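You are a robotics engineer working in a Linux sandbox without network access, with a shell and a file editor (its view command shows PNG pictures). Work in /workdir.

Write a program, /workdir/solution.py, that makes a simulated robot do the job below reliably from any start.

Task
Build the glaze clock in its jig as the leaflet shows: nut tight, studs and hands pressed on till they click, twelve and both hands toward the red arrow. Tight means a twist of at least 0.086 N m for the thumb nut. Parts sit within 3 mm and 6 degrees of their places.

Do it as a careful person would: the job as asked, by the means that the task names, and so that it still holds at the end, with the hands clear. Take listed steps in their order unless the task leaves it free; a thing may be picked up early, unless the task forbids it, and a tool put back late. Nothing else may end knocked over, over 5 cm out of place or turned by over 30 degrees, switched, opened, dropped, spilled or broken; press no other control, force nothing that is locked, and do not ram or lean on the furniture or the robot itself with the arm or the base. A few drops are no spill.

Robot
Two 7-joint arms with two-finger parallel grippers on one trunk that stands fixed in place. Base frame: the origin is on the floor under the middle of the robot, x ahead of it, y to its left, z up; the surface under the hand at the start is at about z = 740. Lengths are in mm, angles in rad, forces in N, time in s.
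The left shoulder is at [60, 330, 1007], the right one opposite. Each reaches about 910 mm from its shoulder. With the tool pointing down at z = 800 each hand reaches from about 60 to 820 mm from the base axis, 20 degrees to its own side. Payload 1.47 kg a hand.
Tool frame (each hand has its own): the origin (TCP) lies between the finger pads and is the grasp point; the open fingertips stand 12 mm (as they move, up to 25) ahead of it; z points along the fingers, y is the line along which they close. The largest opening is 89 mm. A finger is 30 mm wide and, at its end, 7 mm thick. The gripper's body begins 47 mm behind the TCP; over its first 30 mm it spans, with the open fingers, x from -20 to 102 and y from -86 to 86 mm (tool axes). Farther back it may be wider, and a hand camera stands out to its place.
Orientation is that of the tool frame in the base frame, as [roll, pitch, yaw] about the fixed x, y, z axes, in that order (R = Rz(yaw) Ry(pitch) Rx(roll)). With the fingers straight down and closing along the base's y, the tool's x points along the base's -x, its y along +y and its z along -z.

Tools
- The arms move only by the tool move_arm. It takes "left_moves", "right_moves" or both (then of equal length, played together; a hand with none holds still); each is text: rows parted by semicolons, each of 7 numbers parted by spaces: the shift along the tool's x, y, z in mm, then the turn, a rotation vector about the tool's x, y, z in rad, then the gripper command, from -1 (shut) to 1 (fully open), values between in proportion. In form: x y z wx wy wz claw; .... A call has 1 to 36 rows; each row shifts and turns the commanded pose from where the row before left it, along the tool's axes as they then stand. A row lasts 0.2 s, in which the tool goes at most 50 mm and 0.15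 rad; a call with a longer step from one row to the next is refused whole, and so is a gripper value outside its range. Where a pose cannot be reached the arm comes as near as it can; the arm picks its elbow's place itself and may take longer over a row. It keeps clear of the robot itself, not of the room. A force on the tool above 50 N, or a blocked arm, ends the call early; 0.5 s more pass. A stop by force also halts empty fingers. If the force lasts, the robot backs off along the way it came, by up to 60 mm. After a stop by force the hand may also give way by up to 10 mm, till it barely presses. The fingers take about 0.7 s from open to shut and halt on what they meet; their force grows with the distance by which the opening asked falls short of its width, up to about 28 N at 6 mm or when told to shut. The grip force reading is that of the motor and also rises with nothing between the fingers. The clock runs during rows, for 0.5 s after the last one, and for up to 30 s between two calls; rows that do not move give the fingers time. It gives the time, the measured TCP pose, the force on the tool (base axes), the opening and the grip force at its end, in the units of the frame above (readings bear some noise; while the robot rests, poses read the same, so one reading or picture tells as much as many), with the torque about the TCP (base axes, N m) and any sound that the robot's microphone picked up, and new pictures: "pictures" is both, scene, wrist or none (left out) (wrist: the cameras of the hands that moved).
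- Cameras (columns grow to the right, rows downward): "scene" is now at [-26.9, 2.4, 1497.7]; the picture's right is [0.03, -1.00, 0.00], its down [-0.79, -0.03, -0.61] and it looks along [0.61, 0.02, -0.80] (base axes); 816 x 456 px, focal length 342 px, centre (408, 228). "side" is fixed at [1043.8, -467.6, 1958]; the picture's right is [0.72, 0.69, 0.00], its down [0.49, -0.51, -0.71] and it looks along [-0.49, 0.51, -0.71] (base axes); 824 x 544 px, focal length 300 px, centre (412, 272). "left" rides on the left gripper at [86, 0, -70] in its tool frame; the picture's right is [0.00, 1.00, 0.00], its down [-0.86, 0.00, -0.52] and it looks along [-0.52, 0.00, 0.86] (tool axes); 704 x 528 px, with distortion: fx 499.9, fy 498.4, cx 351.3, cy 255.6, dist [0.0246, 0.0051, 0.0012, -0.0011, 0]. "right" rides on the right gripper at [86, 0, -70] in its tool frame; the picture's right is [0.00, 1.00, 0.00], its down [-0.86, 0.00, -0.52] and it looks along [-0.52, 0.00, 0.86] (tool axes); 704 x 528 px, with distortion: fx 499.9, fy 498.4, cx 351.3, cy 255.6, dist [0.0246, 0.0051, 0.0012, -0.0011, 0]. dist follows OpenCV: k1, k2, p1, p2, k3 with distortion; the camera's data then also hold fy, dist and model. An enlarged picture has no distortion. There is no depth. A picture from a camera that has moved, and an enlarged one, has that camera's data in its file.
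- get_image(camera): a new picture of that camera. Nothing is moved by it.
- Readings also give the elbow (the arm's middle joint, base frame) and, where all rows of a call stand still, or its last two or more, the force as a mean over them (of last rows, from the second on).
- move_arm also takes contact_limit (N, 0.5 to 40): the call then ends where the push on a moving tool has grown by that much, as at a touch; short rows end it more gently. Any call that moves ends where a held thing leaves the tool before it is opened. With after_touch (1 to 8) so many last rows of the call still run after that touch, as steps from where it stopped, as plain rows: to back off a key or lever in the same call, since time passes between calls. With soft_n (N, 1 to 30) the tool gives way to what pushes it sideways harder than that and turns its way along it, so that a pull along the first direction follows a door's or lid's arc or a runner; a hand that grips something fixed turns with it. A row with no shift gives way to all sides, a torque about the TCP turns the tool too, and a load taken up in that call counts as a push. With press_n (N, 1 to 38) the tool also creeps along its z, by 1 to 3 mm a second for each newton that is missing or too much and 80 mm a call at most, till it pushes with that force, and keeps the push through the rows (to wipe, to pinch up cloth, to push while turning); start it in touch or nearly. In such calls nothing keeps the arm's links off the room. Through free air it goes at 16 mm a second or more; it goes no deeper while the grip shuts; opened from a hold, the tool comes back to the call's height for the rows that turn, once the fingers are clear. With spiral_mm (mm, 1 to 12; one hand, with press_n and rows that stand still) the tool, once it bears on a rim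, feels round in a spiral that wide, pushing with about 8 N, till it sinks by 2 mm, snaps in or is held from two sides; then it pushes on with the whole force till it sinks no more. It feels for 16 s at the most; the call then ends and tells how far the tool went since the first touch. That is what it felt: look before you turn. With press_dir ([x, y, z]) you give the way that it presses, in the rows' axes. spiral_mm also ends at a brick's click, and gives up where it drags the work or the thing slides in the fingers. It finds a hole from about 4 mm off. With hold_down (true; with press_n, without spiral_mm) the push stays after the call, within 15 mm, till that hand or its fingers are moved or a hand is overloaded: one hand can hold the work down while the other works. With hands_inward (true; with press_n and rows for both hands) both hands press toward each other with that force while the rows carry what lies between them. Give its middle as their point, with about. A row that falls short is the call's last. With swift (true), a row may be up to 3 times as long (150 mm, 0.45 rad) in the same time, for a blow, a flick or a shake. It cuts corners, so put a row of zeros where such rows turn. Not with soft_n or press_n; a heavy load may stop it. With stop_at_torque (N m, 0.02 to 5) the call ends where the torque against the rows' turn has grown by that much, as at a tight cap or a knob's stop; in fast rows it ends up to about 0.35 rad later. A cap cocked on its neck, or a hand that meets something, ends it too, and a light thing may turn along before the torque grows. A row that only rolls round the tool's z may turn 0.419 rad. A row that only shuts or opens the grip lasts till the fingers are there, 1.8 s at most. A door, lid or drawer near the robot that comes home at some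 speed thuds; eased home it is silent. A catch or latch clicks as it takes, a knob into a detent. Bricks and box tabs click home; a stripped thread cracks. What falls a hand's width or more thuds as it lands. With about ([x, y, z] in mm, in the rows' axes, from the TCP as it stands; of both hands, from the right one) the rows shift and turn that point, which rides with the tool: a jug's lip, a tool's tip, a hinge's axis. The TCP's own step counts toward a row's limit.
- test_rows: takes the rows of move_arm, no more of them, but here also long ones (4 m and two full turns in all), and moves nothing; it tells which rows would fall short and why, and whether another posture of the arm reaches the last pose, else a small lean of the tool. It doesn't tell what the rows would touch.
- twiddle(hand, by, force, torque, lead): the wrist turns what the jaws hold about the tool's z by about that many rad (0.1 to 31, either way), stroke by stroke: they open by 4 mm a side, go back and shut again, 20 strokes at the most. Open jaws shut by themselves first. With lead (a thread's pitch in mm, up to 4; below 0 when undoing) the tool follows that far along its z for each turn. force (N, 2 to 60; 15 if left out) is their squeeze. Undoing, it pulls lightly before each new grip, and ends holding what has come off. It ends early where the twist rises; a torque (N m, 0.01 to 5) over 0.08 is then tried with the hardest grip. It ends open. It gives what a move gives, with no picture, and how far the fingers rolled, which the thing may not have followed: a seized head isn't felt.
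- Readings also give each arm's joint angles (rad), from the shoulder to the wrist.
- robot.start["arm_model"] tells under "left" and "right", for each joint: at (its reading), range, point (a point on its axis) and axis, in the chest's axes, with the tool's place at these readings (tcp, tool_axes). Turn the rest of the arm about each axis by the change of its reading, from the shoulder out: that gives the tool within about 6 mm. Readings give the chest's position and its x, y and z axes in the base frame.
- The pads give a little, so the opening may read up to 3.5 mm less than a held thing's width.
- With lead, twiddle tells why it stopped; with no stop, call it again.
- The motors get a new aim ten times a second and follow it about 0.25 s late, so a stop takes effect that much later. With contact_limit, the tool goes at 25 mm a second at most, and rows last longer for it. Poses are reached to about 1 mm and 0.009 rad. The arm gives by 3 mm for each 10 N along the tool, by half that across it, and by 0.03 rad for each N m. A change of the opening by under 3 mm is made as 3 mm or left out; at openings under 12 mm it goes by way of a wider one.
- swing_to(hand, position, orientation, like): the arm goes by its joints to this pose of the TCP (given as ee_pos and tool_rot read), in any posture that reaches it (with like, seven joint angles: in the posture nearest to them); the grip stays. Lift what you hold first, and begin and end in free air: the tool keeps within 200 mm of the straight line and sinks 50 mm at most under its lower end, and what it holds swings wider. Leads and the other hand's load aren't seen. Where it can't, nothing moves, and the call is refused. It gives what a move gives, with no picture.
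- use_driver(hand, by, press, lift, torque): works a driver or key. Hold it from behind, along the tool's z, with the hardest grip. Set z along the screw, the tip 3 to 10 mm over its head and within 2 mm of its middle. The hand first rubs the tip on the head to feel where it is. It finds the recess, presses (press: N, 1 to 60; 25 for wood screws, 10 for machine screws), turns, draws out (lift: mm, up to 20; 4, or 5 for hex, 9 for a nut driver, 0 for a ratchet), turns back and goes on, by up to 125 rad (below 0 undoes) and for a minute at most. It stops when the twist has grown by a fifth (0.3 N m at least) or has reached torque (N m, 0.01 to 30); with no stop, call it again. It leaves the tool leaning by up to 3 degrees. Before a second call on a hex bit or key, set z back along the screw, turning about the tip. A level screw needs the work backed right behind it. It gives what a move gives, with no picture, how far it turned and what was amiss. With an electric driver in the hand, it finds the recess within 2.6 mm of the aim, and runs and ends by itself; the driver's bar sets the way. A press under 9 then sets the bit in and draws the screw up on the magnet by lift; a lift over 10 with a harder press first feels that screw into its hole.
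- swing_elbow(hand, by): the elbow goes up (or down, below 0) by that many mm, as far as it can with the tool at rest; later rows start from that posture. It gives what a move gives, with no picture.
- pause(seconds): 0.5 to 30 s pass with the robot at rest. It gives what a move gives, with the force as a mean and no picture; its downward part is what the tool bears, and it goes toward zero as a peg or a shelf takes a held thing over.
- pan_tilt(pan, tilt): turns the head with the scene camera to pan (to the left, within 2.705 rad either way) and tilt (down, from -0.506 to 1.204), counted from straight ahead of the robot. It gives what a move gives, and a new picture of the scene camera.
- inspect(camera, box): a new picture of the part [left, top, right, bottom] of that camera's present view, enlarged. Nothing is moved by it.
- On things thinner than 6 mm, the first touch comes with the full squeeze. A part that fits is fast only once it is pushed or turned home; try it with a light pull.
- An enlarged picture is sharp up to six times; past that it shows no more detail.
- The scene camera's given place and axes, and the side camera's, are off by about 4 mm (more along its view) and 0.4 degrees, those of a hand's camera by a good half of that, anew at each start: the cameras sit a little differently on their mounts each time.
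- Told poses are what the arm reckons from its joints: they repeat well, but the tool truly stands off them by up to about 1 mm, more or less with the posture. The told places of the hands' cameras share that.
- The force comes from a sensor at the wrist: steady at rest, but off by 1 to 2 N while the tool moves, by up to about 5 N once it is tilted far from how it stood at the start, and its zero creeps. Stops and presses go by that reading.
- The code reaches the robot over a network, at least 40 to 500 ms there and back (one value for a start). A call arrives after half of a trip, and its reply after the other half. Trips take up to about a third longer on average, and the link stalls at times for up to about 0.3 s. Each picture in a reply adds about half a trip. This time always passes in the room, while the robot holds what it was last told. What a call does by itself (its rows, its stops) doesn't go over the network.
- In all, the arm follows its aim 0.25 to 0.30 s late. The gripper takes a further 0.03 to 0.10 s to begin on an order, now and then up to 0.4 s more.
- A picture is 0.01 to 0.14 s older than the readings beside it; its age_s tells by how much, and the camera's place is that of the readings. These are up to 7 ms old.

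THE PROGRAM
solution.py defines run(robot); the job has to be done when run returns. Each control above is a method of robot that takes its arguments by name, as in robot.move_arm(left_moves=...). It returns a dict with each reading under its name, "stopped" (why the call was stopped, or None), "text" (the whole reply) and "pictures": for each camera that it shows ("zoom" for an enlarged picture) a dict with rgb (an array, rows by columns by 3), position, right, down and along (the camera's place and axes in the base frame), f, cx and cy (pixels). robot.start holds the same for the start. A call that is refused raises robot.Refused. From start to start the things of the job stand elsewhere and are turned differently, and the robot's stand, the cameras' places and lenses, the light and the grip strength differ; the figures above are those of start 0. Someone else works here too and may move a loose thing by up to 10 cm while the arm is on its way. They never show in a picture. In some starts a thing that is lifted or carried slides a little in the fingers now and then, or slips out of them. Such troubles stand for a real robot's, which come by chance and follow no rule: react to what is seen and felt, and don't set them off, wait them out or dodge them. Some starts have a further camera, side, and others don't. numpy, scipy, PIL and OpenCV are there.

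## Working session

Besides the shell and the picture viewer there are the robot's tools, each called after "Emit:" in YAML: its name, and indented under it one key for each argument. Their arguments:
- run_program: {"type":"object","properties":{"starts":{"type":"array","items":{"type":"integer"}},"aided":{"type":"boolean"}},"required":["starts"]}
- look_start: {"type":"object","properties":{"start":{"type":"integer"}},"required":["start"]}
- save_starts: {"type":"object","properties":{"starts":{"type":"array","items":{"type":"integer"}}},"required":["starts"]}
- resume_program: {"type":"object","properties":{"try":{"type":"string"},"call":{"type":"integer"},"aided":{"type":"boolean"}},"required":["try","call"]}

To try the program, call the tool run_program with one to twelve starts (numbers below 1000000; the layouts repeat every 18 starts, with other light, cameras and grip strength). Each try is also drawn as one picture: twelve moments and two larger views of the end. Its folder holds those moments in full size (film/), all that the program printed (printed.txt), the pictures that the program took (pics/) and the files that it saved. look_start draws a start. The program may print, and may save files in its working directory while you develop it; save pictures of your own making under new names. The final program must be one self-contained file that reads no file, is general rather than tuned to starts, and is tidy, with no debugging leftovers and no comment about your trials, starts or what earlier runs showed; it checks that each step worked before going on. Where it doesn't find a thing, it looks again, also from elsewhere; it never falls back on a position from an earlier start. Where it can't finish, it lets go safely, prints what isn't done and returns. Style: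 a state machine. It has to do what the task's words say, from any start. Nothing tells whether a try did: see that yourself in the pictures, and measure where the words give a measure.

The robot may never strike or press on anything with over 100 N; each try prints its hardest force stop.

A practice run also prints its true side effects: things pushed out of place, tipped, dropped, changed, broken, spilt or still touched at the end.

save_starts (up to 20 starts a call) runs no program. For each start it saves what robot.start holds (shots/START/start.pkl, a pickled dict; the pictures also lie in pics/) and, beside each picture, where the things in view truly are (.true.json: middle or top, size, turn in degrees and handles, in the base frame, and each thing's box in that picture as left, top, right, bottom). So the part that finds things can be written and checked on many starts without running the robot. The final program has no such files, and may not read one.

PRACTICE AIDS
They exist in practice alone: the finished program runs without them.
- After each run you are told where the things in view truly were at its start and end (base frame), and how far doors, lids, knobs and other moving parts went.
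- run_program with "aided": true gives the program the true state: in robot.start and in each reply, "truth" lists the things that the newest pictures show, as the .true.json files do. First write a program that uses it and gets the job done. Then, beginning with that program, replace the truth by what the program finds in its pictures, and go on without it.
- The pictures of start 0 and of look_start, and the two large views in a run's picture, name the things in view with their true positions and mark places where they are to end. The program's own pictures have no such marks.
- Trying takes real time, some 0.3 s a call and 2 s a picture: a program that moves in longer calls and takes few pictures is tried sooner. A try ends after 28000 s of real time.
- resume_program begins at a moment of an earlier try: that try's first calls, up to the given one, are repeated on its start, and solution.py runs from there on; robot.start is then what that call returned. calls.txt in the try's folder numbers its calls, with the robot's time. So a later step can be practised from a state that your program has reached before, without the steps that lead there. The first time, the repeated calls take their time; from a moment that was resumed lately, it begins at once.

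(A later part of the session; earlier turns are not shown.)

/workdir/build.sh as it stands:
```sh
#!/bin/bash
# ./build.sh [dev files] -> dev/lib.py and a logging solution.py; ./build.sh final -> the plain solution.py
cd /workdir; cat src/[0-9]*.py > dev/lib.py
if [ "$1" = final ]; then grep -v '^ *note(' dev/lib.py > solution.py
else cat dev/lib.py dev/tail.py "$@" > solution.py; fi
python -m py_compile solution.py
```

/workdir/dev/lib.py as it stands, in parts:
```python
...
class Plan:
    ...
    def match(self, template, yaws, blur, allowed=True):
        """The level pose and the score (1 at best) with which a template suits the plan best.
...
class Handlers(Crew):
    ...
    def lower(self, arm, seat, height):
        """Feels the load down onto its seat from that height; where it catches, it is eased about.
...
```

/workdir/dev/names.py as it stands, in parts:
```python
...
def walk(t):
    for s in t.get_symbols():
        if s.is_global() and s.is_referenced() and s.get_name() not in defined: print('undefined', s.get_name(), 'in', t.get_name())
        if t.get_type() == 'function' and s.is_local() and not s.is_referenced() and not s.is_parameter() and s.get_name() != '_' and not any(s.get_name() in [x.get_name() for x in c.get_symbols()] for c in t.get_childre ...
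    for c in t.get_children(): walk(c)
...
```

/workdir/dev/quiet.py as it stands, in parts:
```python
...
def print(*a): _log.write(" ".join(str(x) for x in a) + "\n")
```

```bash
cd /workdir && sed -n 1,273p src/75_handling.py
```

```text
# --------------------------------------------------------------------------
# Ways of taking a part
# --------------------------------------------------------------------------

@dataclass(eq=False)
class Grip:
    """A pose of the tool in which its fingers shut on a part."""
    cost: float
    arm: Arm
    tool: np.ndarray
    width: float
    gap: float = 10.0             # how much wider than the part the fingers come down
    slide: float = 0.0            # they come down that far along the tool's x, and slide back
    goal: np.ndarray = None       # the tool's pose with the part in its place
    up: tuple = (0, 0, 1)         # the side that they come from
    room: float = 0.0             # how clear of other things they stay

    @property
    def opening(self):
        return self.width + self.gap

    def landing(self, tool):
        return tool @ pose(self.slide * X)

    def over(self, tool, height):
        return shifted(tool, height * np.array(self.up))


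def fingers_at(point, yaw, width, pitch=0.0, along=0.0):
    """The tool whose fingertips reach down to a point's height, and lie over it that far along x."""
    rotation = pointing_down(yaw, pitch)
    rise = FINGER_HALF_WIDTH * abs(math.sin(pitch)) + along * math.sin(pitch)
    return pose(point + rise * Z - rotation @ (along, 0, tip_ahead(width)), rotation)


def strain(arm, tool):
    """A cost for rolling the wrist far from the middle of its range."""
    return 0.3 * arm.posture(tool)[1] ** 2


def movement_grips(arms, frame, seat):
    """By the bush; a leaning hand reaches farther, and nearer to its own shoulder."""
    for arm, yaw, pitch in product(arms, all_yaws(30), (0, 0.2, -0.2, 0.35, -0.35)):
        grip = fingers_at((CASE_HEIGHT + 3) * Z, yaw, 2 * BUSH_RADIUS, pitch, -20 * pitch)
        yield Grip(strain(arm, frame @ grip) + strain(arm, seat @ grip) + 3 * arms.index(arm)
                   + 30 * abs(pitch), arm, frame @ grip, 2 * BUSH_RADIUS, 16, goal=seat @ grip,
                   up=frame[:3, 2])


def face_grips(arms, frame, seat):
    """By the rim."""
    width = RIM_OUTSIDE - RIM_INSIDE
    for arm, at, side in product(arms, all_yaws(15), (1, -1)):
        grip = fingers_at((RIM_INSIDE + width / 2) * toward(at) - 0.3 * Z, at + side * math.pi / 2,
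                          width)
        yield Grip(strain(arm, frame @ grip) + strain(arm, seat @ grip) + 3 * arms.index(arm), arm,
                   frame @ grip, width, 16, goal=seat @ grip, up=frame[:3, 2])


def fitting_grips(arms, fitting, frame, seat, lowest):
    """By the hub, with a blade between the fingers; the fingertips stay above lowest."""
    width = 2 * fitting.radius
    tips = max(fitting.tips, lowest - frame[2, 3])
    for arm, pitch in product(arms, (0, 0.1, 0.2, 0.3, -0.25)):
        if fitting.blade:
            yaws = [(yaw_of(frame) + flip, yaw_of(seat) + flip) for flip in (0, math.pi)]
        else:
            yaws = [(arm.facing(place(frame)) + roll, arm.facing(place(seat)))
                    for roll in all_yaws(20)]
        for pair in yaws:
            tool, goal = [fingers_at(place(end) + tips * Z, yaw, width, pitch, -9 * np.sign(pitch))
                          for end, yaw in zip((frame, seat), pair)]
            yield Grip(strain(arm, tool) + strain(arm, goal) + 12 * abs(pitch)
                       + 0.5 * arms.index(arm), arm, tool, width, goal=goal)


def toppled_grips(arms, fitting, frame, floor):
    """A fallen fitting by its hub; best at the edge that the tool can be tipped over, to right it."""
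    width, hub = 2 * fitting.radius, apply(frame, (BLADE_HEIGHT + 1.5) * Z)
    if frame[2, 2] > -0.7:
        stances = [(0, heading(frame[:3, 2]), 0, -FINGER_HALF_WIDTH),
                   (9, heading(-frame[:3, 2]), 0, FINGER_HALF_WIDTH)]
    else:
        yaws = yaw_of(frame) + all_yaws(360 if fitting.blade else 30)
        stances = [stance for yaw in yaws for stance in
                   ((0, yaw, -0.5, fitting.radius - 0.5), (9, yaw, 0, 0), (9, yaw + math.pi, 0, 0))]
    for arm, (cost, yaw, pitch, along) in product(arms, stances):
        tool = fingers_at(at_height(hub, floor + 1.5), yaw, width, pitch, along)
        yield Grip(cost + strain(arm, tool), arm, tool, width)


def peg_grip(arm, frame, floor):
    """A lying stud by its peg, with the shoulder against the fingers' edges."""
    tool = fingers_at(at_height(place(frame), floor + 2.5), heading(-frame[:3, 2]), 2 * PEG_RADIUS,
                      along=0.8 - FINGER_HALF_WIDTH)
    return Grip(-6, arm, tool, 2 * PEG_RADIUS, gap=5, slide=3.6)


def head_grips(arms, frame, floor):
    """A stud in any pose, only to lay it down elsewhere; best across its axis.

    One that stands on its dome is best held at the edge that the tool can be tipped over.
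    """
    stances = [(0, along) for along in (0, 5, -5, 9, -9)] + [
        (side * pitch, -side * along) for side in (1, -1)
        for pitch, along in ((0.17, 4), (0.17, 9), (0.35, 11), (0.52, 12.5), (0.75, 14.5))]
    middle, axis = apply(frame, STUD_MIDDLE), frame[:3, 2]
    on_dome = axis[2] < -0.5
    for yaw in heading(axis) + all_yaws(15):
        across = toward(yaw + math.pi / 2)
        reach = (apply(frame, STUD_POINTS) - middle) @ across
        centre = middle + across * (reach.max() + reach.min()) / 2
        skew = math.asin(min(abs(across @ axis), 1))
        for arm, (pitch, along) in product(arms, stances):
            tool = fingers_at(at_height(centre, floor + 1.8), yaw, np.ptp(reach), pitch, along)
            cost = (1.5 * abs(math.sin(2 * skew)) + 0.6 * skew + 3 * abs(pitch)
                    + (abs(along + 9) / 4 - 3 * axis @ toward(yaw) if on_dome else abs(along) / 12)
                    + 0.5 * strain(arm, tool) + 0.7 * arms.index(arm))
            for gap, tight in ((9, 0), (5, 1.5)):
                yield Grip(cost + tight, arm, tool, np.ptp(reach), gap)


# --------------------------------------------------------------------------
# Taking parts, and setting them down
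# --------------------------------------------------------------------------

NUDGE = 36.0


class Handlers(Crew):
    """The crew, handling parts."""

    def room(self, tool, opening, without=(), heights=(0, 6, 14, 30, 50), up=Z):
        """How clear of things a hand stays as it comes straight down to a pose."""
        points = apply(tool, hand_points(opening)) + np.array(heights)[:, None, None] * up
        return min(self.bench.clearance(points, without).min(), self.bench.side_room(tool),
                   points[..., 2].min() - TABLE_Z + 5)

    def best_grip(self, part, grips):
        """The best of these grips, if any: clear of things, in reach, and not one that has failed."""
        best, least = None, math.inf
        for grip in sorted(grips, key=lambda grip: grip.cost):
            if grip.cost >= least:
                break
            ends = [tool for tool in (grip.tool, grip.goal) if tool is not None]
            if not all(grip.arm.nears(tool) for tool in ends):
                continue
            grip.room = min(self.room(tool, grip.opening, (part,), up=grip.up)
                            for tool in (grip.tool, grip.landing(grip.tool)))
            if part is FACE:
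                grip.room = min(grip.room, self.room(grip.goal, grip.opening, (part,)))
            failures = sum(np.abs(tool - grip.tool)[:3].max(0) @ (1, 1, 1, 0.05) < 0.8
                           for tool in self.failed_grips)
            cost = grip.cost + 0.45 * max(5 - grip.room, 0) ** 2 + 4 * failures
            if grip.room > -5 and cost < least and all(grip.arm.reaches(lifted(tool, up))
                                                       for tool in ends for up in (0, 60)):
                best, least = grip, cost
        note(f"      grip for {part.name} " + (f"cost {best.cost:.1f} -> {least:.1f} room {best.room:.1f} {best.arm.side} slide {best.slide} width {best.width:.1f} gap {best.gap} lean {np.linalg.norm(best.arm.posture(best.tool)[0]):.2f} roll {best.arm.posture(best.tool)[1]:.2f}" if best else "none"))
        return best

    def shut_on(self, part, grip):
        """Shuts the fingers on a part, after a last look from just above it; gives the tool's pose."""
        if grip is None:
            raise Setback(f"no hand can get at the {part.name}")
        self.failed_grips.append(grip.tool)
        arm, known = grip.arm, self.bench[part]
        wide = grip.opening + 28
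        height = 30 if self.room(grip.tool, wide, (part,), (30, 45), grip.up) > 3 else 58
        self.travel(arm, grip.over(grip.tool, height), wide)
        view = arm.view()
        turning = 0 if part in (WASHER, NUT) else 0.06
        fit = fit_outline([view], known, part.outline, [2, 2, 0, 0, 0, turning], [3, 2, 1, 0.5],
                          axes=np.eye(3))
        note("take " + part.name, view, fit, part.outline)
        note(f"      moved by {np.round(place(fit.frame) - place(known), 2)}")
        if fit.share < 0.35:
            raise Setback(f"the {part.name} is no longer where it was")
        self.bench[part] = fit.frame
        tool = fit.frame @ inverse(known) @ grip.tool
        arm.grip(grip.opening)
        arm.move(grip.over(grip.landing(tool), 20), step=CAREFUL)
        if arm.feel_to(grip.landing(tool)) > 2.5:
            raise Setback(f"the fingers met something beside the {part.name}")
        if grip.slide:
            arm.feel_to(tool)
        if part is WASHER and self.bench.lies_on_floor(part) and not toppled(known):
            arm.pinch(grip.width)
        else:
            arm.grip(SHUT)
        if not arm.holds(grip.width):
            raise Setback(f"the fingers missed the {part.name}")
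        return tool

    def take(self, part, grip):
        tool, frame = self.shut_on(part, grip), self.bench.frames.pop(part)
        grip.arm.load = Load(part, inverse(tool) @ frame, frame, grip.width)

    @staticmethod
    def check_load(arm):
        if arm.empty:
            raise Setback(f"the {arm.load.part.name} has left the fingers")

    def show_load(self, arm, seat, height):
        """Holds the load over its seat and measures how it lies in the fingers; gives the view.

        Where that differs much from what was thought, it is put right and measured anew.
        """
        load = arm.load
        for attempt in range(3):
            goal = lifted(seat, height) @ inverse(load.held)
            if attempt:
                arm.move(goal, step=load.step)
            else:
                self.travel(arm, goal)
            self.check_load(arm)
            view, tool = arm.view(), arm.tool
            fit = load.fit(view, tool)
            note("held " + load.part.name, view, fit, load.part.outline)
            note(f"      held change {np.round(place(inverse(tool) @ fit.frame) - place(load.held), 2)} {np.round(turn_vector((inverse(tool) @ fit.frame @ inverse(load.held))[:3, :3]), 3)}")
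            if fit.share < 0.45:
                if len(self.failed_grips) < 3:
                    raise Setback(f"the {load.part.name} does not show as it was taken")
                break
            settled = lies_near(fit.frame, tool @ load.held, 3.5, 0.1)
            load.held = inverse(tool) @ fit.frame
            if load.askew or not arm.reaches(seat @ inverse(load.held), 0):
                raise Setback(f"the {load.part.name} has turned too far in the fingers")
            if settled:
                break
        return view.less(load.part.solids(tool @ load.held))

    def lower(self, arm, seat, height):
        """Feels the load down onto its seat from that height; where it catches, it is eased about.

        The face would be prised out of the fingers by rubbing, so it is lifted and tried again.
        """
        part, goal = arm.load.part, seat @ inverse(arm.load.held)
        force = 5 if part is FACE else 3

        def left():
            self.check_load(arm)
            note(f"      seat miss {np.round(place(arm.tool) - place(goal), 2)}")
            return arm.tool[2, 3] - goal[2, 3]

        arm.move(lifted(goal, height), step=arm.load.step)
        arm.feel_to(lifted(goal, -1.5), force)
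        shifts = [np.zeros(3), *ring(2.2, 4)] if part is FACE else [np.zeros(3), *ring(1.3, 5),
                                                                    *ring(2.4, 8)]
        while (before := left()) > part.caught:
            if not shifts:
                raise Setback(f"the {part.name} does not go into its place")
            aside = shifted(goal, shifts.pop(0))
            if part is FACE:
                arm.play(arm.between(arm.aim, lifted(aside, before + 7), FEELING))
                arm.feel_to(lifted(aside, -1.5), force)
            else:
                arm.rub(place(aside))
                if part.caught < left() < before - 1.5:
                    arm.feel_to(lifted(arm.aim, -1.5 - left()), force)

    def let_go(self, arm, gap):
        """Opens the fingers, notes where the load is left, and rises clear of it."""
        load = arm.load
        self.bench[load.part], arm.load = arm.tool @ load.held, None
        arm.grip(load.width + gap)
        arm.back_off(45 * Z)

    def lay_down(self, arm, tool, height, gap):
        """Sets the load down with the tool in that pose, feeling its way from that height."""
        self.travel(arm, lifted(tool, height))
        arm.feel_to(tool, 3 if arm.load.part in STUDS else 5)
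        self.let_go(arm, gap)
```

```bash
cd /workdir && sed -n 1,300p src/80_job.py
```

```text
# --------------------------------------------------------------------------
# The job, as a state machine
# --------------------------------------------------------------------------

NUT_PITCH = 1.0
NUT_TORQUE = 0.13                 # N m; safely over what counts as tight
SETBACKS_FOR_A_PART = 9
STEPS_FOR_A_PART = 80
TROUBLES = (Setback, ArithmeticError, LookupError, ValueError, cv2.error)   # or a useless picture


class State(Enum):
    PREPARE = auto()
    SURVEY = auto()
    NEXT_PART = auto()
    LOCATE = auto()
    SEARCH = auto()
    TAKE_LARGE_PART = auto()
    TAKE_FITTING = auto()
    TAKE_STUD = auto()
    NUDGE = auto()
    HAND_OVER = auto()
    SET_ON = auto()
    TURN_FACE = auto()
    TIGHTEN_NUT = auto()
    PRESS_HOME = auto()
    PUSH_HOME = auto()
    CHECK_MOVEMENT = auto()
    CHECK_FACE = auto()
    CHECK_PART = auto()
    INSPECT = auto()
    RECOVER = auto()
    PUT_DOWN = auto()
    FINISH = auto()
    DONE = auto()


@dataclass
class Placing:
    """How a part is put in its place."""
    arm: Arm
    seat: np.ndarray
    stance: np.ndarray = None     # the tool's pose as it let go of the part
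    fast: bool = False            # whether the part has been felt or heard to go home
    retries: int = 1              # how often it may be set on again without a new grip


class Job:
    """Each state has a method of its name, which does one step and gives the state to follow."""

    def __init__(self, robot):
        self.robot = robot
        self.crew = Handlers(robot)
        self.bench = self.crew.bench
        self.placer, self.picker = self.crew.arms
        self.part = None              # the part that is being worked on
        self.searched = False         # whether a search has just turned it up
        self.nudged = False           # whether it has been nudged since a grip was last tried
        self.placing = None           # how it is put in its place, once that has been chosen
        self.placed = {}              # the placings of the parts that have been let go there
        self.first_places = {}        # where the large parts lay when they were first taken
        self.steps, self.setbacks = Counter(), Counter()
        self.trouble, self.astray = "it took too many tries", []

    def run(self):
        state = State.PREPARE
        while state is not State.DONE:
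            self.steps[self.part] += 1
            if self.steps[self.part] == STEPS_FOR_A_PART:
                state = State.RECOVER
            note(f"== {state.name} {self.part.name if self.part else ''}")
            try:
                state = getattr(self, state.name.lower())()
            except TROUBLES as trouble:
                note(f"!! {trouble}" + ("" if isinstance(trouble, Setback) else traceback.format_exc()))
                self.trouble = trouble
                self.setbacks[self.part] += 1
                stuck = self.setbacks[self.part] > SETBACKS_FOR_A_PART + 3
                state = State.PUT_DOWN if stuck else State.RECOVER
        self.report()

    def report(self):
        left = [part.name for part in LEAFLET_ORDER if part not in self.bench.fitted]
        if left:
            print(f"Not fitted: {', '.join(left)}; {self.trouble}.")
        elif self.astray:
            print(f"All parts are on, but not pointing to the arrow: {', '.join(self.astray)}.")
        else:
            print("The clock is built.")

    # Getting to know the bench

    def prepare(self):
        for arm in self.crew.arms:
            arm.calibrate(self.robot.start["pictures"][arm.side])
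        return State.SURVEY

    def survey(self):
        crew, bench = self.crew, self.bench
        for arm in crew.arms:
            arm.swing(lifted(crew.parked(arm), 180))
        views = crew.scene_close_ups()
        plan = Plan(views, *bench.area(), TABLE_Z + 10, 4)
        bench.frames.clear()
        for board in BOARDS:
            frame = board.find(plan, all_yaws(10), ~bench.cover(plan, margin=25))
            if frame is None:
                raise Setback(f"the {board.name} is not in view")
            bench[board] = frame
        bench.take_stock(views)
        told_jig = bench[JIG]
        near = [crew.measure_board(board) for board in reversed(BOARDS)]
        crew.correct(views, told_jig)
        bench.frames = {board: bench[board] for board in BOARDS}
        bench.take_stock(views)
        for view, board in zip(near, reversed(BOARDS)):
            bench.see_studs(view, place(bench[board]), 170)
        self.placer, self.picker = crew.nearest_first(place(bench[JIG]) + 20 * Y)
        return State.NEXT_PART

    def next_part(self):
        """Follows the leaflet, but first lays aside what is in the way of a large part."""
        bench = self.bench
        self.heed_pops()
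        part = next((part for part in LEAFLET_ORDER if part not in bench.fitted), None)
        if part is None:
            return State.INSPECT
        if part is FACE:
            part = next((stud for stud in STUDS if self.in_the_way(stud)), FACE)
        elif part is MOVEMENT and self.in_the_way(FACE):
            part = FACE
        if part is not self.part:
            self.part, self.crew.failed_grips = part, []
        self.placing, self.searched = self.placed.get(part), False
        if self.placing:
            return self.checking()
        if part is NUT and abs(bench.yaw_error(FACE)) > 0.035 and self.steps[NUT] < 12:
            return State.TURN_FACE
        return State.LOCATE

    def heed_pops(self):
        """Where a pop was heard, the parts that had clicked home no longer count as fast."""
        bench = self.bench
        for arm in self.crew.arms:
            for spot, part in product(arm.pops, (*STUDS, *HANDS)):
                covered = part is HOUR_HAND and MINUTE_HAND in self.placed
                if (part in bench.fitted and not covered
                        and flat_distance(spot, place(bench[part])) < 50):
                    self.placed[part].fast = False
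                    bench.fitted.remove(part)
            arm.pops.clear()

    def in_the_way(self, part):
        """Whether the face lies over the jig's pocket, or a stud where the face would cover it."""
        bench = self.bench
        if part not in bench.frames:
            return False
        if part is FACE:
            return flat_distance(place(bench[FACE]), place(bench[JIG])) < RIM_OUTSIDE + 30
        return (self.setbacks[part] < 7 and
                flat_distance(apply(bench[part], STUD_MIDDLE), place(bench[JIG])) < RIM_OUTSIDE + 45)

    def locate(self):
        """Looks closely at the place where the part was last seen."""
        crew, bench, part = self.crew, self.bench, self.part
        if part not in bench.frames:
            return State.SEARCH
        known = bench[part]
        distance = {MOVEMENT: 220, FACE: 270}.get(part, 175)
        by_picker = part in STUDS and flat_distance(place(known), self.picker.chain.shoulder) < 740
        view = crew.look(place(known), distance, [self.picker, self.placer] if by_picker else None,
                         side=(0, 0, 1.3, -1.3)[self.setbacks[part] % 4] * (part in STUDS))
        seen = Sighting()
        if part is WASHER or part in FITTINGS and not bench.lies_on_floor(part):
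            seen = bench.measure_fitting(view, part, known)
        if seen.merit < 0.6:
            seen = bench.see(view, part, place(known), 150 if part is FACE else 115)
        expected = seen.merit and flat_distance(place(seen.frame), place(known)) < 25
        trusted = self.searched or expected and self.setbacks[part] < 2
        if seen.merit < ((0.35 if trusted else 0.7) if part in STUDS else 0.5):
            note("not seen " + part.name, view)
            if self.searched:
                raise Setback(f"the {part.name} does not show from near")
            return State.SEARCH
        if part is NUT and abs(known[2, 2]) < 0.7 and known[:3, 2] @ seen.frame[:3, 2] < -0.7:
            seen.frame = NUT.turned_over(seen.frame)      # on its side, its two ends look alike
        bench[part] = seen.frame
        note("located " + part.name, view, bench[part], part.outline)
        if part not in STUDS and STUDS[-1] not in bench.fitted:
            bench.see_studs(view, place(bench[part]), 150)
        if part in STUDS:
            return State.TAKE_STUD
        return State.TAKE_FITTING if part in FITTINGS else State.TAKE_LARGE_PART

    def search(self):
        """Looks over the whole table with the hands' cameras, from the last known place outward."""
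        crew, bench, part = self.crew, self.bench, self.part
        jig = place(bench[JIG])
        last = place(bench.frames.pop(part)) if part in bench.frames else jig
        shift = 35 * toward(2.4 * self.setbacks[part])
        points = [at_height(jig + shift + (x, y, 0), TABLE_Z + 40) for x in (-130, 50)
                  for y in range(-400, 401, 200)]
        best = Sighting()
        for point in [last, *sorted(points, key=lambda point: flat_distance(point, last))]:
            try:
                view = crew.look(bench.on_floor(point), 310)
            except OutOfReach:
                continue
            seen = bench.see(view, part, point, 230)
            note(f"search {part.name}", view, seen.frame, part.outline)
            if seen.merit:
                seen.merit -= 0.12 * sum(flat_distance(place(tool), place(seen.frame)) < 25
                                         for tool in crew.failed_grips)
            best = surest([best, seen])
            if best.merit > (0.78 if part in STUDS else 0.6):
                break
        if best.merit < 0.35:
            raise Setback(f"the {part.name} is nowhere to be seen")
        bench[part], self.searched = best.frame, True
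        return State.LOCATE

    # Taking the parts

    def take_large_part(self):
        """A face that is taken before its turn goes back to where it first lay."""
        crew, bench, part = self.crew, self.bench, self.part
        first_place = self.first_places.setdefault(part, bench[part])
        early = part is FACE and MOVEMENT not in bench.fitted
        seat = first_place if early else flat_pose(bench.seat(part), yaw_of(bench[JIG]))
        grips = movement_grips if part is MOVEMENT else face_grips
        grip = crew.best_grip(part, grips([self.placer, self.picker], bench[part], seat))
        crew.take(part, grip)
        if early:
            crew.lay_down(grip.arm, seat @ inverse(grip.arm.load.held), 45, 12)
            return State.NEXT_PART
        self.placing = Placing(grip.arm, seat)
        return State.SET_ON

    def take_fitting(self):
        """One that has fallen may first have to be nudged into the open, or be righted."""
        crew, bench, part = self.crew, self.bench, self.part
        frame, seat = bench[part], flat_pose(bench.seat(part), yaw_of(bench[JIG]))
        arms, floor = crew.nearest_first(place(frame)), bench.on_floor(place(frame))[2]
        grip = crew.best_grip(part, toppled_grips(arms, part, frame, floor) if toppled(frame) else
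                              fitting_grips(arms, part, frame, seat, floor + 0.3))
        if not self.nudged and bench.lies_on_floor(part) and (grip is None or grip.room < 0):
            return State.NUDGE
        self.nudged = False
        crew.take(part, grip)
        if toppled(frame):
            crew.lay_aside(grip.arm, self.placer)
            return State.NEXT_PART
        self.placing = Placing(grip.arm, grip.goal @ grip.arm.load.held)
        return State.SET_ON

    def stud_grip(self, stud):
        """By its peg if its turn has come and that can be done, and else by its head."""
        bench, frame = self.bench, self.bench[stud]
        floor = bench.on_floor(place(frame))[2]
        grips = list(head_grips([self.picker, self.placer], frame, floor))
        if stud is self.part and NUT in bench.fitted and abs(frame[2, 2]) < 0.15:
            grips.append(peg_grip(self.picker, frame, floor))
        return self.crew.best_grip(stud, grips)

    def take_stud(self):
        """Takes the stud by its peg, or first lays it or a stud that hems it in somewhere else."""
        crew, bench, stud = self.crew, self.bench, self.part
        grip = self.stud_grip(stud)
        neighbours = [other for other in bench.loose_studs() if other in bench.frames
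                      and 0 < flat_distance(place(bench[other]), place(bench[stud])) < 45]
        for other in neighbours:
            room = grip.room if grip else -6
            if room < 0 and (aside := self.stud_grip(other)) and aside.room > room + 2:
                stud, grip = other, aside
        if not self.nudged and (grip is None or grip.room < 2 and self.setbacks[self.part]):
            return State.NUDGE
        self.nudged = False
        crew.take(stud, grip)
        if grip.slide:
            grip.arm.load.held = pose((-FINGER_HALF_WIDTH, 0, grip.arm.load.held[2, 3]),
                                      turn(-math.pi / 2 * Y))
            return State.HAND_OVER
        crew.lay_aside(grip.arm, self.picker)
        return State.NEXT_PART

    def nudge(self):
        self.nudged = True
        self.crew.nudge(self.part)
        return State.NEXT_PART

    def stud_stance(self):
        """The stud's seat, and how the placer has to hold it: clear of the rim, and leaning if far."""
        bench, arm = self.bench, self.placer
        hole = bench.seat(self.part)
        outward = heading(hole - place(bench[FACE]))
        ways = []
        for side, pitch in product((1, -1), (0, 0.06, 0.12, 0.2, 0.3)):
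            seat = flat_pose(hole, outward + (side < 0) * math.pi)
            tool = fingers_at(hole + max(4.5 - 14 * pitch, 1.8) * Z, yaw_of(seat), 2 * STUD_RADIUS,
                              side * pitch, side * (5 - 12 * pitch))
```

```bash
cd /workdir && sed -n 301,565p src/80_job.py; cat dev/tail.py; cat dev/sum.py
```

```text
            if arm.reaches(tool) and arm.reaches(lifted(tool, 50)):
                cramped = max(12 - self.crew.room(tool, 22, (FACE, *STUDS)), 0)
                ways.append((strain(arm, tool) + cramped + 20 * pitch, seat, inverse(tool) @ seat))
        if not ways:
            raise Setback(f"the hole for the {self.part.name} is out of reach")
        return min(ways, key=lambda way: way[0])[1:]

    def hand_over(self):
        """The picker offers the head, and the placer takes it from behind, crosswise."""
        crew, picker, placer, stud = self.crew, self.picker, self.placer, self.part
        seat, held = self.stud_stance()
        side = placer.sign
        to_peg, picker_z = unit([0, -side, -1]), unit([0, side, -1])
        spot = place(self.bench[JIG]) + (-30, -side * 135, 70)
        offer = pose((0, 0, 0), np.c_[to_peg, np.cross(picker_z, to_peg), picker_z])
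        crew.travel(picker, shifted(offer, spot - apply(offer, place(picker.load.held))))
        crew.check_load(picker)
        frame = pose(place(picker.tool @ picker.load.held),
                     np.c_[X, np.cross(-to_peg, X), -to_peg])
        tool = frame @ inverse(held)
        crew.go(placer, shifted(tool, -80 * to_peg), 44)
        placer.move(shifted(tool, -30 * to_peg), step=CAREFUL)
        view = placer.view()
        fit = fit_outline([view], frame, head_outline, [2, 2, 1, .05, .05, 0], [4, 2, 1, 0.5])
        note("offered " + stud.name, view, fit, head_outline)
        note(f"      offer change {np.round(place(inverse(frame) @ fit.frame), 2)} {np.round(turn_vector((inverse(frame) @ fit.frame)[:3, :3]), 3)}")
        crew.check_load(picker)
        if fit.share > 0.35:
            tool = fit.frame @ inverse(held)
        placer.move(tool @ pose(-15 * Z), step=CAREFUL, opening=28)
        if placer.feel_to(tool) > 3:
            raise Setback(f"the fingers met the {stud.name} too soon")
        placer.grip(SHUT)
        if not placer.holds(2 * STUD_RADIUS):
            raise Setback(f"the {stud.name} was missed in the air")
        picker.load, placer.load = None, Load(stud, held, frame, 2 * STUD_RADIUS)
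        picker.grip(16)
        placer.move(placer.aim @ pose(-25 * Z), step=CAREFUL)
        picker.move(picker.aim @ pose(-50 * Z))
        self.placing = Placing(placer, seat)
        return State.SET_ON

    # Putting a part in its place, and making it fast

    def set_on(self):
        """Holds the part over its place, measures both, and feels it down."""
        crew, bench, part, placing = self.crew, self.bench, self.part, self.placing
        arm, height = placing.arm, bench.first_touch(part)
        spare = arm.load.margin if part in (MOVEMENT, FACE) else 12
        view = crew.show_load(arm, placing.seat, height + spare)
        if part is MOVEMENT:
            crew.measure_jig(view)
        elif part is not FACE:
            crew.measure_face(view, bench.fitted)
        placing.seat = pose(bench.seat(part), placing.seat[:3, :3])
        arm.clicked = False
        crew.lower(arm, placing.seat, height + (8 if part is FACE else 3))
        if part in (*STUDS, *HANDS):
            return State.PRESS_HOME
        if part is NUT:
            arm.press(4)
            if (arm.tool @ arm.load.held)[2, 3] < placing.seat[2, 3] + 2:
                arm.load.held, placing.retries = NUT.turned_over(arm.load.held), 0
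                raise Setback("the nut slides over its thread, so it is upside down")
        self.leave_on_seat(fast=part is not NUT)
        return State.TIGHTEN_NUT if part is NUT else self.checking()

    def leave_on_seat(self, fast):
        """Between studs the fingers open only just enough to come free."""
        placing = self.placed[self.part] = self.placing
        placing.stance, placing.fast = placing.arm.aim, fast
        self.crew.let_go(placing.arm, 3.2 if self.part in STUDS else 12.0)

    def turn_face(self):
        """Turns the loose face on the shaft by its rim, till its twelve points to the arrow."""
        crew, bench = self.crew, self.bench
        seat = flat_pose(place(bench[FACE]), yaw_of(bench[JIG]))
        grip = crew.best_grip(FACE, face_grips([self.placer, self.picker], bench[FACE], seat))
        tool, arm = crew.shut_on(FACE, grip), grip.arm
        arm.feel_to(pose(place(bench[FACE]), seat[:3, :3]) @ inverse(bench[FACE]) @ tool)
        arm.grip(grip.opening)
        arm.back_off(45 * Z)
        crew.measure_face(crew.look(place(seat), 200, [arm]), bench.fitted)
        return State.NEXT_PART

    def tighten_nut(self):
        """Runs the nut down, two turns at a time, till the twist tells that it is tight."""
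        crew, placing = self.crew, self.placing
        middle = place(placing.seat)
        ways = [(arm, fingers_at(middle + 3 * Z, arm.facing(middle), 2 * NUT.radius))
                for arm in (placing.arm, crew.other(placing.arm))]
        arm, tool = next((way for way in ways if way[0].reaches(way[1], 30)), ways[0])
        placing.arm, placing.stance = arm, tool
        crew.travel(arm, lifted(tool, 35), 2 * NUT.radius + 10)
        for _ in range(7):
            if arm.feel_to(pose(place(tool), arm.aim[:3, :3])) > 3:
                raise Setback("the fingers met something beside the nut")
            reply = arm.call("twiddle", hand=arm.side, by=2 * math.tau, force=15, torque=NUT_TORQUE,
                             lead=NUT_PITCH)
            arm.aim, arm.opening = arm.tool, arm.width
            if "rose to the torque" in reply["text"]:
                placing.fast = True
                arm.back_off(45 * Z)
                return State.CHECK_PART
        raise Setback("the nut does not come tight")

    def press_home(self):
        """Presses the held part in, no harder than it takes to make it click."""
        arm = self.placing.arm
        arm.press_till_click((12, 17, 22))
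        note(f"      seat miss {np.round(place(arm.tool @ arm.load.held) - place(self.placing.seat), 2)}")
        self.leave_on_seat(fast=arm.clicked)
        return State.CHECK_PART

    def push_home(self):
        """Pushes on top of a part with the fingertips; on the hour hand they straddle the pin."""
        part, placing = self.part, self.placing
        top = place(placing.seat) + (STUD_TOP if part in STUDS else part.height) * Z
        opening = 6.0 if part is HOUR_HAND else SHUT
        arm, tool = self.placer, min((fingers_at(top, yaw_of(placing.stance) + flip, opening)
                                      for flip in (0, math.pi)),
                                     key=lambda tool: strain(self.placer, tool))
        if not arm.reaches(lifted(tool, 30)):
            arm, rotation = placing.arm, placing.stance[:3, :3]
            tool = pose(top - tip_ahead(opening) * rotation[:, 2], rotation)
        self.crew.travel(arm, lifted(tool, 30), opening)
        arm.move(lifted(tool, 12), step=CAREFUL)
        arm.clicked = False
        arm.feel_to(lifted(tool, -2), 3)
        note(f"      top at {arm.tool[2, 3] - tool[2, 3]:.1f}")
        arm.press_till_click((20, 26, 32))
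        note(f"      top at {arm.tool[2, 3] - tool[2, 3]:.1f}")
        placing.fast = arm.clicked or abs(arm.tool[2, 3] - tool[2, 3]) < 1.5
        arm.back_off(45 * Z)
        return State.CHECK_PART

    # Checking

    def checking(self):
        return {MOVEMENT: State.CHECK_MOVEMENT, FACE: State.CHECK_FACE}.get(self.part,
                                                                            State.CHECK_PART)

    def accept(self, frame):
        self.bench[self.part] = frame
        self.bench.fitted.append(self.part)
        return State.NEXT_PART

    def reject(self):
        """From here on the part counts as a loose one again."""
        del self.placed[self.part]
        return Setback(f"the {self.part.name} does not sit in its place")

    def check_movement(self):
        crew, arm, seat = self.crew, self.placing.arm, self.placing.seat
        views = [crew.look_aslant(arm, place(seat), roll) for roll in (0.5, -1.0)]
        fit = fit_outline(views, seat, MOVEMENT.outline, [2, 2, 3, 0, 0, .05], [4, 2, 1, 0.5])
        note("seated movement", views[0], fit, MOVEMENT.outline)
        note(f"      off {np.round(place(inverse(seat) @ fit.frame), 2)} {yaw_of(inverse(seat) @ fit.frame):.3f}")
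        if fit.share < 0.55 or not lies_near(fit.frame, seat, 3.8, 0.07):
            raise self.reject()
        for view in views:
            self.bench.see_studs(view, place(seat), 150)
        return self.accept(pose(at_height(place(fit.frame), seat[2, 3]), fit.frame[:3, :3]))

    def check_face(self):
        """It has to lie level in its place, with the shaft standing through it."""
        crew, arm, seat = self.crew, self.placing.arm, self.placing.seat
        views = [crew.look(place(seat), 200, [arm]), crew.look_aslant(arm, place(seat), 0)]
        fit = fit_outline(views, seat, FACE.outline, [2, 2, 4, .05, .05, .05], [5, 3, 2, 1, 0.5])
        note("seated face", views[1], fit, FACE.outline)
        note(f"      off {np.round(place(inverse(seat) @ fit.frame), 2)} {np.round(turn_vector((inverse(seat) @ fit.frame)[:3, :3]), 3)} shaft {fit_shaft(views[1], upright(fit.frame), 0).share:.2f}")
        if fit.share < 0.55 or not lies_near(fit.frame, seat, 3.5, 0.06):
            raise self.reject()
        if fit_shaft(views[1], upright(fit.frame), 0).share < 0.35:
            self.bench.fitted.remove(MOVEMENT)
            raise self.reject()
        return self.accept(upright(fit.frame))

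    def check_part(self):
        """Looks whether the part sits on its seat, and goes on only if it is fast there."""
        crew, bench, part, placing = self.crew, self.bench, self.part, self.placing
        crew.travel(placing.arm, lifted(placing.stance, 50), 50)
        view = placing.arm.view()
        bench[part] = placing.seat
        crew.measure_face(view, [*bench.fitted, part])
        seat = placing.seat = pose(bench.seat(part), placing.seat[:3, :3])
        fit = part.fit_seated(view, seat)
        note("check " + part.name, view, fit, part.outline)
        note(f"      sits {np.round(place(fit.frame) - place(seat), 2)} {yaw_of(inverse(seat) @ fit.frame):.3f}")
        shown, proud = fit.share > 0.45, fit.frame[2, 3] - seat[2, 3]
        if shown:
            seated = proud < (2.5 if part in (WASHER, NUT) else part.caught)
        else:
            seated = part is not WASHER       # the only part that is neither heard nor felt to go home
        if seated and placing.fast:
            return self.accept(pose(place(seat), fit.frame[:3, :3]) if shown else seat)
        placing.fast = False
        if shown and part is not WASHER and proud < part.caught + 1:
            return State.TIGHTEN_NUT if part is NUT else State.PUSH_HOME
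        bench[part] = fit.frame if shown else seat
        raise self.reject()

    def inspect(self):
        """A last look at the whole clock."""
        crew, bench = self.crew, self.bench
        view = crew.look(place(bench[FACE]), 220, [self.placer, self.picker])
        note("final", view)
        crew.measure_face(view, bench.fitted)
        self.astray = [part.name for part in (FACE, *HANDS) if abs(bench.yaw_error(part)) > 0.1]
        note(f"      yaw {[round(bench.yaw_error(part), 3) for part in (FACE, *HANDS)]}")
        return State.FINISH

    # When a step has not worked

    def recover(self):
        """Brings the hands clear; what they still hold is tried again, or else put down."""
        crew, bench = self.crew, self.bench
        for arm in (self.placer, self.picker):
            arm.aim = arm.tool
            if arm.load and arm.empty:
                below = bench.on_floor(place(arm.aim @ arm.load.held))
                bench[arm.load.part], arm.load = pose(below), None
            if not arm.load and arm.opening == SHUT and not arm.empty:
                arm.grip(arm.width + 8)
            if arm.aim[2, 3] < TRAVEL_HEIGHT + 60:
                handing_over = abs(arm.aim[2, 1]) > 0.6
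                arm.back_off(40 * (-arm.aim[:3, 2] if handing_over else Z))
        for arm in (self.placer, self.picker):
            if arm.twisted and not arm.load and not crew.other(arm).load:
                crew.park(arm)
        given_up = (self.setbacks[self.part] > SETBACKS_FOR_A_PART
                    or self.steps[self.part] >= STEPS_FOR_A_PART)
        if self.placing and self.placing.arm.load and self.placing.retries and not given_up:
            self.placing.retries -= 1
            return State.SET_ON
        for arm in (self.placer, self.picker):
            if arm.load and arm.load.part in STUDS:
                crew.lay_aside(arm, self.picker)
            elif arm.load and arm.load.part in FITTINGS and (arm.load.askew
                                                             or toppled(arm.load.source)):
                crew.lay_aside(arm, self.placer)
            elif arm.load:
                crew.lay_down(arm, arm.load.source @ inverse(arm.load.held), 45, 12)
        if given_up:
            return State.FINISH
        return State.SURVEY if self.part is None else State.NEXT_PART

    def put_down(self):
        """The last resort: what a hand still holds is felt straight down, and left where it touches."""
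        for arm in self.crew.arms:
            with suppress(*TROUBLES):
                arm.aim = arm.tool
                down = arm.between(arm.aim, lifted(arm.aim, TABLE_Z - arm.aim[2, 3]), FEELING)
                if arm.load and arm.play(down, contact_limit=3)["stopped"]:
                    self.crew.let_go(arm, 12)
        return State.DONE

    def finish(self):
        for arm in self.crew.arms:
            self.crew.park(arm)
        return State.DONE


def run(robot):
    Job(robot).run()


# ---- development only ----
import traceback, pickle, time as _time
_log = open("log.txt", "w", buffering=1)
_count = [0]
def note(text, view=None, fit=None, outline=None):
    if view is not None:
        frame = fit.frame if isinstance(fit, Fit) else fit
        views = view
        im = view.rgb.copy()
        if frame is not None and outline is not None:
            pts = outline(apply(inverse(frame), place(view.camera)))[0]
            px = view.project(apply(frame, pts))
            for p, ok in zip(px, view.shows(px)):
                cv2.circle(im, (int(p[0]), int(p[1])), 0, (255, 0, 255) if ok else (0, 255, 255), -1)
        _count[0] += 1
        name = "n%03d_%s" % (_count[0], text.replace(" ", "_")[:30])
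        cv2.imwrite(name + ".jpg", im[..., ::-1], [cv2.IMWRITE_JPEG_QUALITY, 92])
        with open(name + ".pkl", "wb") as f:
            pickle.dump(dict(png=cv2.imencode(".jpg", view.rgb, [cv2.IMWRITE_JPEG_QUALITY, 98, cv2.IMWRITE_JPEG_SAMPLING_FACTOR, cv2.IMWRITE_JPEG_SAMPLING_FACTOR_444])[1], clear=cv2.imencode(".png", view.clear)[1], camera=view.camera, gain=view.gain, focal=view.focal, centre=view.centre, lens=view.lens, frame=frame), f)
        text = name + (" share %.2f/%d" % (fit.share, fit.seen) if isinstance(fit, Fit) else "") + (" at %s" % np.round(place(frame), 1) if frame is not None else "")
    _log.write(text + "\n")
_call = Arm.call
_READ = ("time_s", "left_", "right_", "chest", "head pan", "left joints", "right joints", "stops so far")
def _logged(self, control, **a):
    r = _call(self, control, **a)
    if control not in ("get_image", "inspect"):
        s = self.side
        extra = " | ".join(l for l in r["text"].split("\n") if l and not l.startswith(_READ))
        opts = {k: v for k, v in a.items() if not k.endswith("_moves") and k not in ("hand", "position", "orientation", "like", "press_dir")}
        n = a[s + "_moves"].count(";") + 1 if s + "_moves" in a else ""
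        _log.write(f"   {r['time_s']:.1f} {s[0]} {control[:4]}{n} {opts or ''} p{r[s + '_ee_pos']} w{r[s + '_width']} g{r[s + '_grip_force']:.0f} F{r[s + '_ft_force']} q{[round(r[s + '_joint angles'][i], 1) for i in (2, 4, 5)]} e{self.elbow_aside:.0f} {extra}\n")
    return r
Arm.call = _logged
_run = run
def run(robot):
    try:
        _run(robot)
    except Exception:
        note(traceback.format_exc()); print("crashed")
"""Short digest of run logs: python dev/sum.py 009"""
import sys, glob, re
for d in sorted(glob.glob(f'/workdir/runs/{sys.argv[1]}_*')):
    L=open(d+'/log.txt').read().split('\n'); state=''; out=[]; t=''
    states=[l for l in L if l.startswith('== ')]
    for i,l in enumerate(L):
        if l.startswith('== '): state=l[3:]
        m=re.match(r'\s+(\d+\.\d) [lr] ',l)
        if m: t=m.group(1)
        if l.startswith('!!'): out.append(f'  L{i+1} t{t} {state}: {l[3:110]}')
        if l.startswith('== ') and l.split()[1] in ('SEARCH','PUSH_HOME','TURN_FACE'): out.append(f'  L{i+1} t{t} {state}')
        if 'Traceback' in l or 'Error' in l: out.append(f'  L{i+1} {l[:150]}')
        if 'heard' in l and 'snap' not in l: out.append(f'  L{i+1} t{t} {state}: {l[l.index("heard"):][:60]}')
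        if 'left the' in l and not l.startswith('!!'): out.append(f'  L{i+1} t{t} {state}: {l[-90:]}')
    yaws=[float(l.split()[-1]) for l in L if 'face shift' in l]
    rubs=sum("'press_n': 5" in l for l in L)
    fin=[l.strip()[4:] for l in L if l.strip().startswith('yaw ')]
    print(d[14:], f't={t} shifts={sum("TAKE_STUD" in s for s in states)-sum("HAND_OVER" in s for s in states)} rubs={rubs} faceyaw={yaws[:1]}..{yaws[-1:]} hands={fin}')
    print('\n'.join(out[:int(sys.argv[2]) if len(sys.argv)>2 else 14])) if out else None
```

```bash
cd /workdir && cat dev/ed.py && cat dev/inject.py dev/inj_c.py && cat > dev/lint.py <<'EOF'
"""Unused names and long lines in the final build."""
import ast, re, sys, collections
src=''.join(l for l in open('/workdir/dev/lib.py') if not re.match(r' *note\(',l))
tree=ast.parse(src)
lines=src.split('\n')
for i,l in enumerate(lines):
    if len(l)>100: print('long',i+1,len(l),l.strip()[:70])
    if l!=l.rstrip(): print('trail',i+1)
loads=collections.Counter()
for n in ast.walk(tree):
    if isinstance(n,ast.Name) and isinstance(n.ctx,ast.Load): loads[n.id]+=1
    if isinstance(n,ast.Attribute) and isinstance(n.ctx,ast.Load): loads['.'+n.attr]+=1
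states={n.attr.lower() for n in ast.walk(tree) if isinstance(n,ast.Attribute) and isinstance(n.value,ast.Name) and n.value.id=='State'}
for n in tree.body:
    if isinstance(n,(ast.Import,ast.ImportFrom)):
        for a in n.names:
            if not loads[(a.asname or a.name)]: print('unused import',a.name)
    if isinstance(n,(ast.FunctionDef,ast.ClassDef)) and not loads[n.name] and n.name!='run': print('unused',n.name)
    if isinstance(n,ast.Assign):
        for t in ast.walk(n):
            if isinstance(t,ast.Name) and isinstance(t.ctx,ast.Store) and not loads[t.id]: print('unused const',t.id)
    if isinstance(n,ast.ClassDef):
        for m in n.body:
            if isinstance(m,ast.FunctionDef) and not m.name.startswith('__') and not loads['.'+m.name] and m.name not in states: print('unused method',n.name,m.name)
            if isinstance(m,(ast.Assign,ast.AnnAssign)):
                for t in ast.walk(m):
                    if isinstance(t,ast.Name) and isinstance(t.ctx,ast.Store) and not loads['.'+t.id] and not loads[t.id]: print('unused attr',n.name,t.id)
for n in ast.walk(tree):
    if isinstance(n,ast.Attribute) and isinstance(n.ctx,ast.Store) and not loads['.'+n.attr]: print('attr never read',n.attr,n.lineno)
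    if isinstance(n,ast.FunctionDef):
        used={x.id for x in ast.walk(n) if isinstance(x,ast.Name) and isinstance(x.ctx,ast.Load)}
        for x in ast.walk(n):
            if isinstance(x,ast.Name) and isinstance(x.ctx,ast.Store) and x.id not in used and x.id!='_': print('unused local',n.name,x.id,x.lineno)
        for a in n.args.args:
            if a.arg not in used and a.arg not in('self','cls'): print('unused arg',n.name,a.arg)
print('blank runs',[i+1 for i in range(len(lines)-3) if lines[i]==lines[i+1]==lines[i+2]==''])
print(len(lines),'lines')
EOF
./build.sh && python dev/lint.py
```

```text
def sub(path, old, new, count=1):
    s=open(path).read()
    assert s.count(old)>=1, (path, old)
    assert count!=1 or s.count(old)==1, (path, old, s.count(old))
    open(path,'w').write(s.replace(old,new))
def between(path, start, end, new):
    s=open(path).read()
    i=s.index(start); j=s.index(end,i+1) if end else len(s)
    open(path,'w').write(s[:i]+new+s[j:])
A='src/60_arm.py'; C='src/70_crew.py'; H='src/75_handling.py'; J='src/80_job.py'; P='src/40_parts.py'; B='src/50_bench.py'


# ---- development only: lets go of parts on the way, to practise the recovery ----
import random
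_plan = {}
_play = Arm.play
def _dropping(self, poses, **options):
    load = self.load
    key = load and (load.part.name, self.side if load.part in STUDS else "")
    if load and not options and self.opening == SHUT and key in _plan:
        if _plan[key] < len(poses):
            k = _plan.pop(key)
            if k:
                _play(self, poses[:k])
            note(f"!! ## dropping {key} at {np.round(place(self.tool @ load.held))}")
            self.opening = load.width + 14
            _play(self, [self.aim])
            self.opening = SHUT
            reply = _play(self, [self.aim])
            reply["stopped"] = "stopped: the held thing left the tool"
            return reply
        _plan[key] -= len(poses)
    return _play(self, poses, **options)
Arm.play = _dropping
_run2 = run
def run(robot):
    rng = random.Random(int(robot.start["pictures"]["scene"]["rgb"].sum()))
    make_plan(rng)
    _run2(robot)
def make_plan(rng):
    _plan.update({("washer", ""): rng.randint(1, 14), ("nut", ""): rng.randint(1, 14)})
LEAFLET_ORDER = LEAFLET_ORDER[:4]
long 109 101 return np.linalg.norm(place(off)) < distance and np.linalg.norm(turn_v
long 166 102 centres = {(i * x, j * y, z) for i in (-1, 1) for j in (-1, 1) for z i
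long 507 104 """How much each cell looks like a paint, like bare table, dark, or li
long 611 102 points += [(x, side * (inner + 42), z) for side in (-1, 1) for x in (-
long 733 101 return joined([hull_outline(eye, self.case, 3), chosen(shaft, np.abs(s
long 738 101 at_top = hanger[0] + (eye - hanger[0]) * (CASE_HEIGHT - 4.5) / max(eye
long 839 106 if fit.share and abs(fit.frame[2, 3] - TABLE_Z - DIAL_THICKNESS) < 3 a
long 840 103 flat = flat_pose(view.slide(place(fit.frame), TABLE_Z + DIAL_THICKNESS
long 1239 101 """The cells of a plan where that floor lies open to view, but for loo
long 1274 102 """Notes the loose studs that a near picture shows, but gives the sigh
long 1276 102 for stud, spot, merit in self.spot_studs([view], centre[:2] - half, ce
long 1290 102 """Over the tray it counts as sitting on a post, unless it clearly lie
long 1395 101 fits += [fit_from(tool @ self.held @ hub @ turned @ inverse(hub), (3, 
long 1632 104 self.play(self.between(self.aim, shifted(self.aim, way), self.load.ste
long 1772 107 for pitch, roll in sorted(ways, key=lambda way: 3 * abs(way[0] - best_
long 1787 101 for margin, further, arm in product((7, -99), (1.0, 1.4), arms or self
long 1826 101 view = self.look(place(known), 130 + 1.4 * max(board.half_x, board.hal
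long 1850 104 fit = fit_outline([view], self.bench[JIG], JIG.outline, [2, 2, 0, 0, 0
long 1855 101 """Notes where the face with these parts on it and the shaft are, as t
long 1903 101 """The tool whose fingertips reach down to a point's height, and lie o
long 1951 102 """A fallen fitting by its hub; best at the edge that the tool can be 
long 2013 102 """The best of these grips, if any: clear of things, in reach, and not
long 2034 103 """Shuts the fingers on a part, after a last look from just above it; 
long 2149 102 tool, way = fingers_at(top, yaw + (side < 0) * math.pi, SHUT, along=9 
long 2373 101 flat_distance(apply(bench[part], STUD_MIDDLE), place(bench[JIG])) < RI
long 2501 103 """The stud's seat, and how the placer has to hold it: clear of the ri
long 2692 103 seated = part is not WASHER       # the only part that is neither hear
long 2745 104 """The last resort: what a hand still holds is felt straight down, and
unused const PEG_DOWN
blank runs [173]
2762 lines
```

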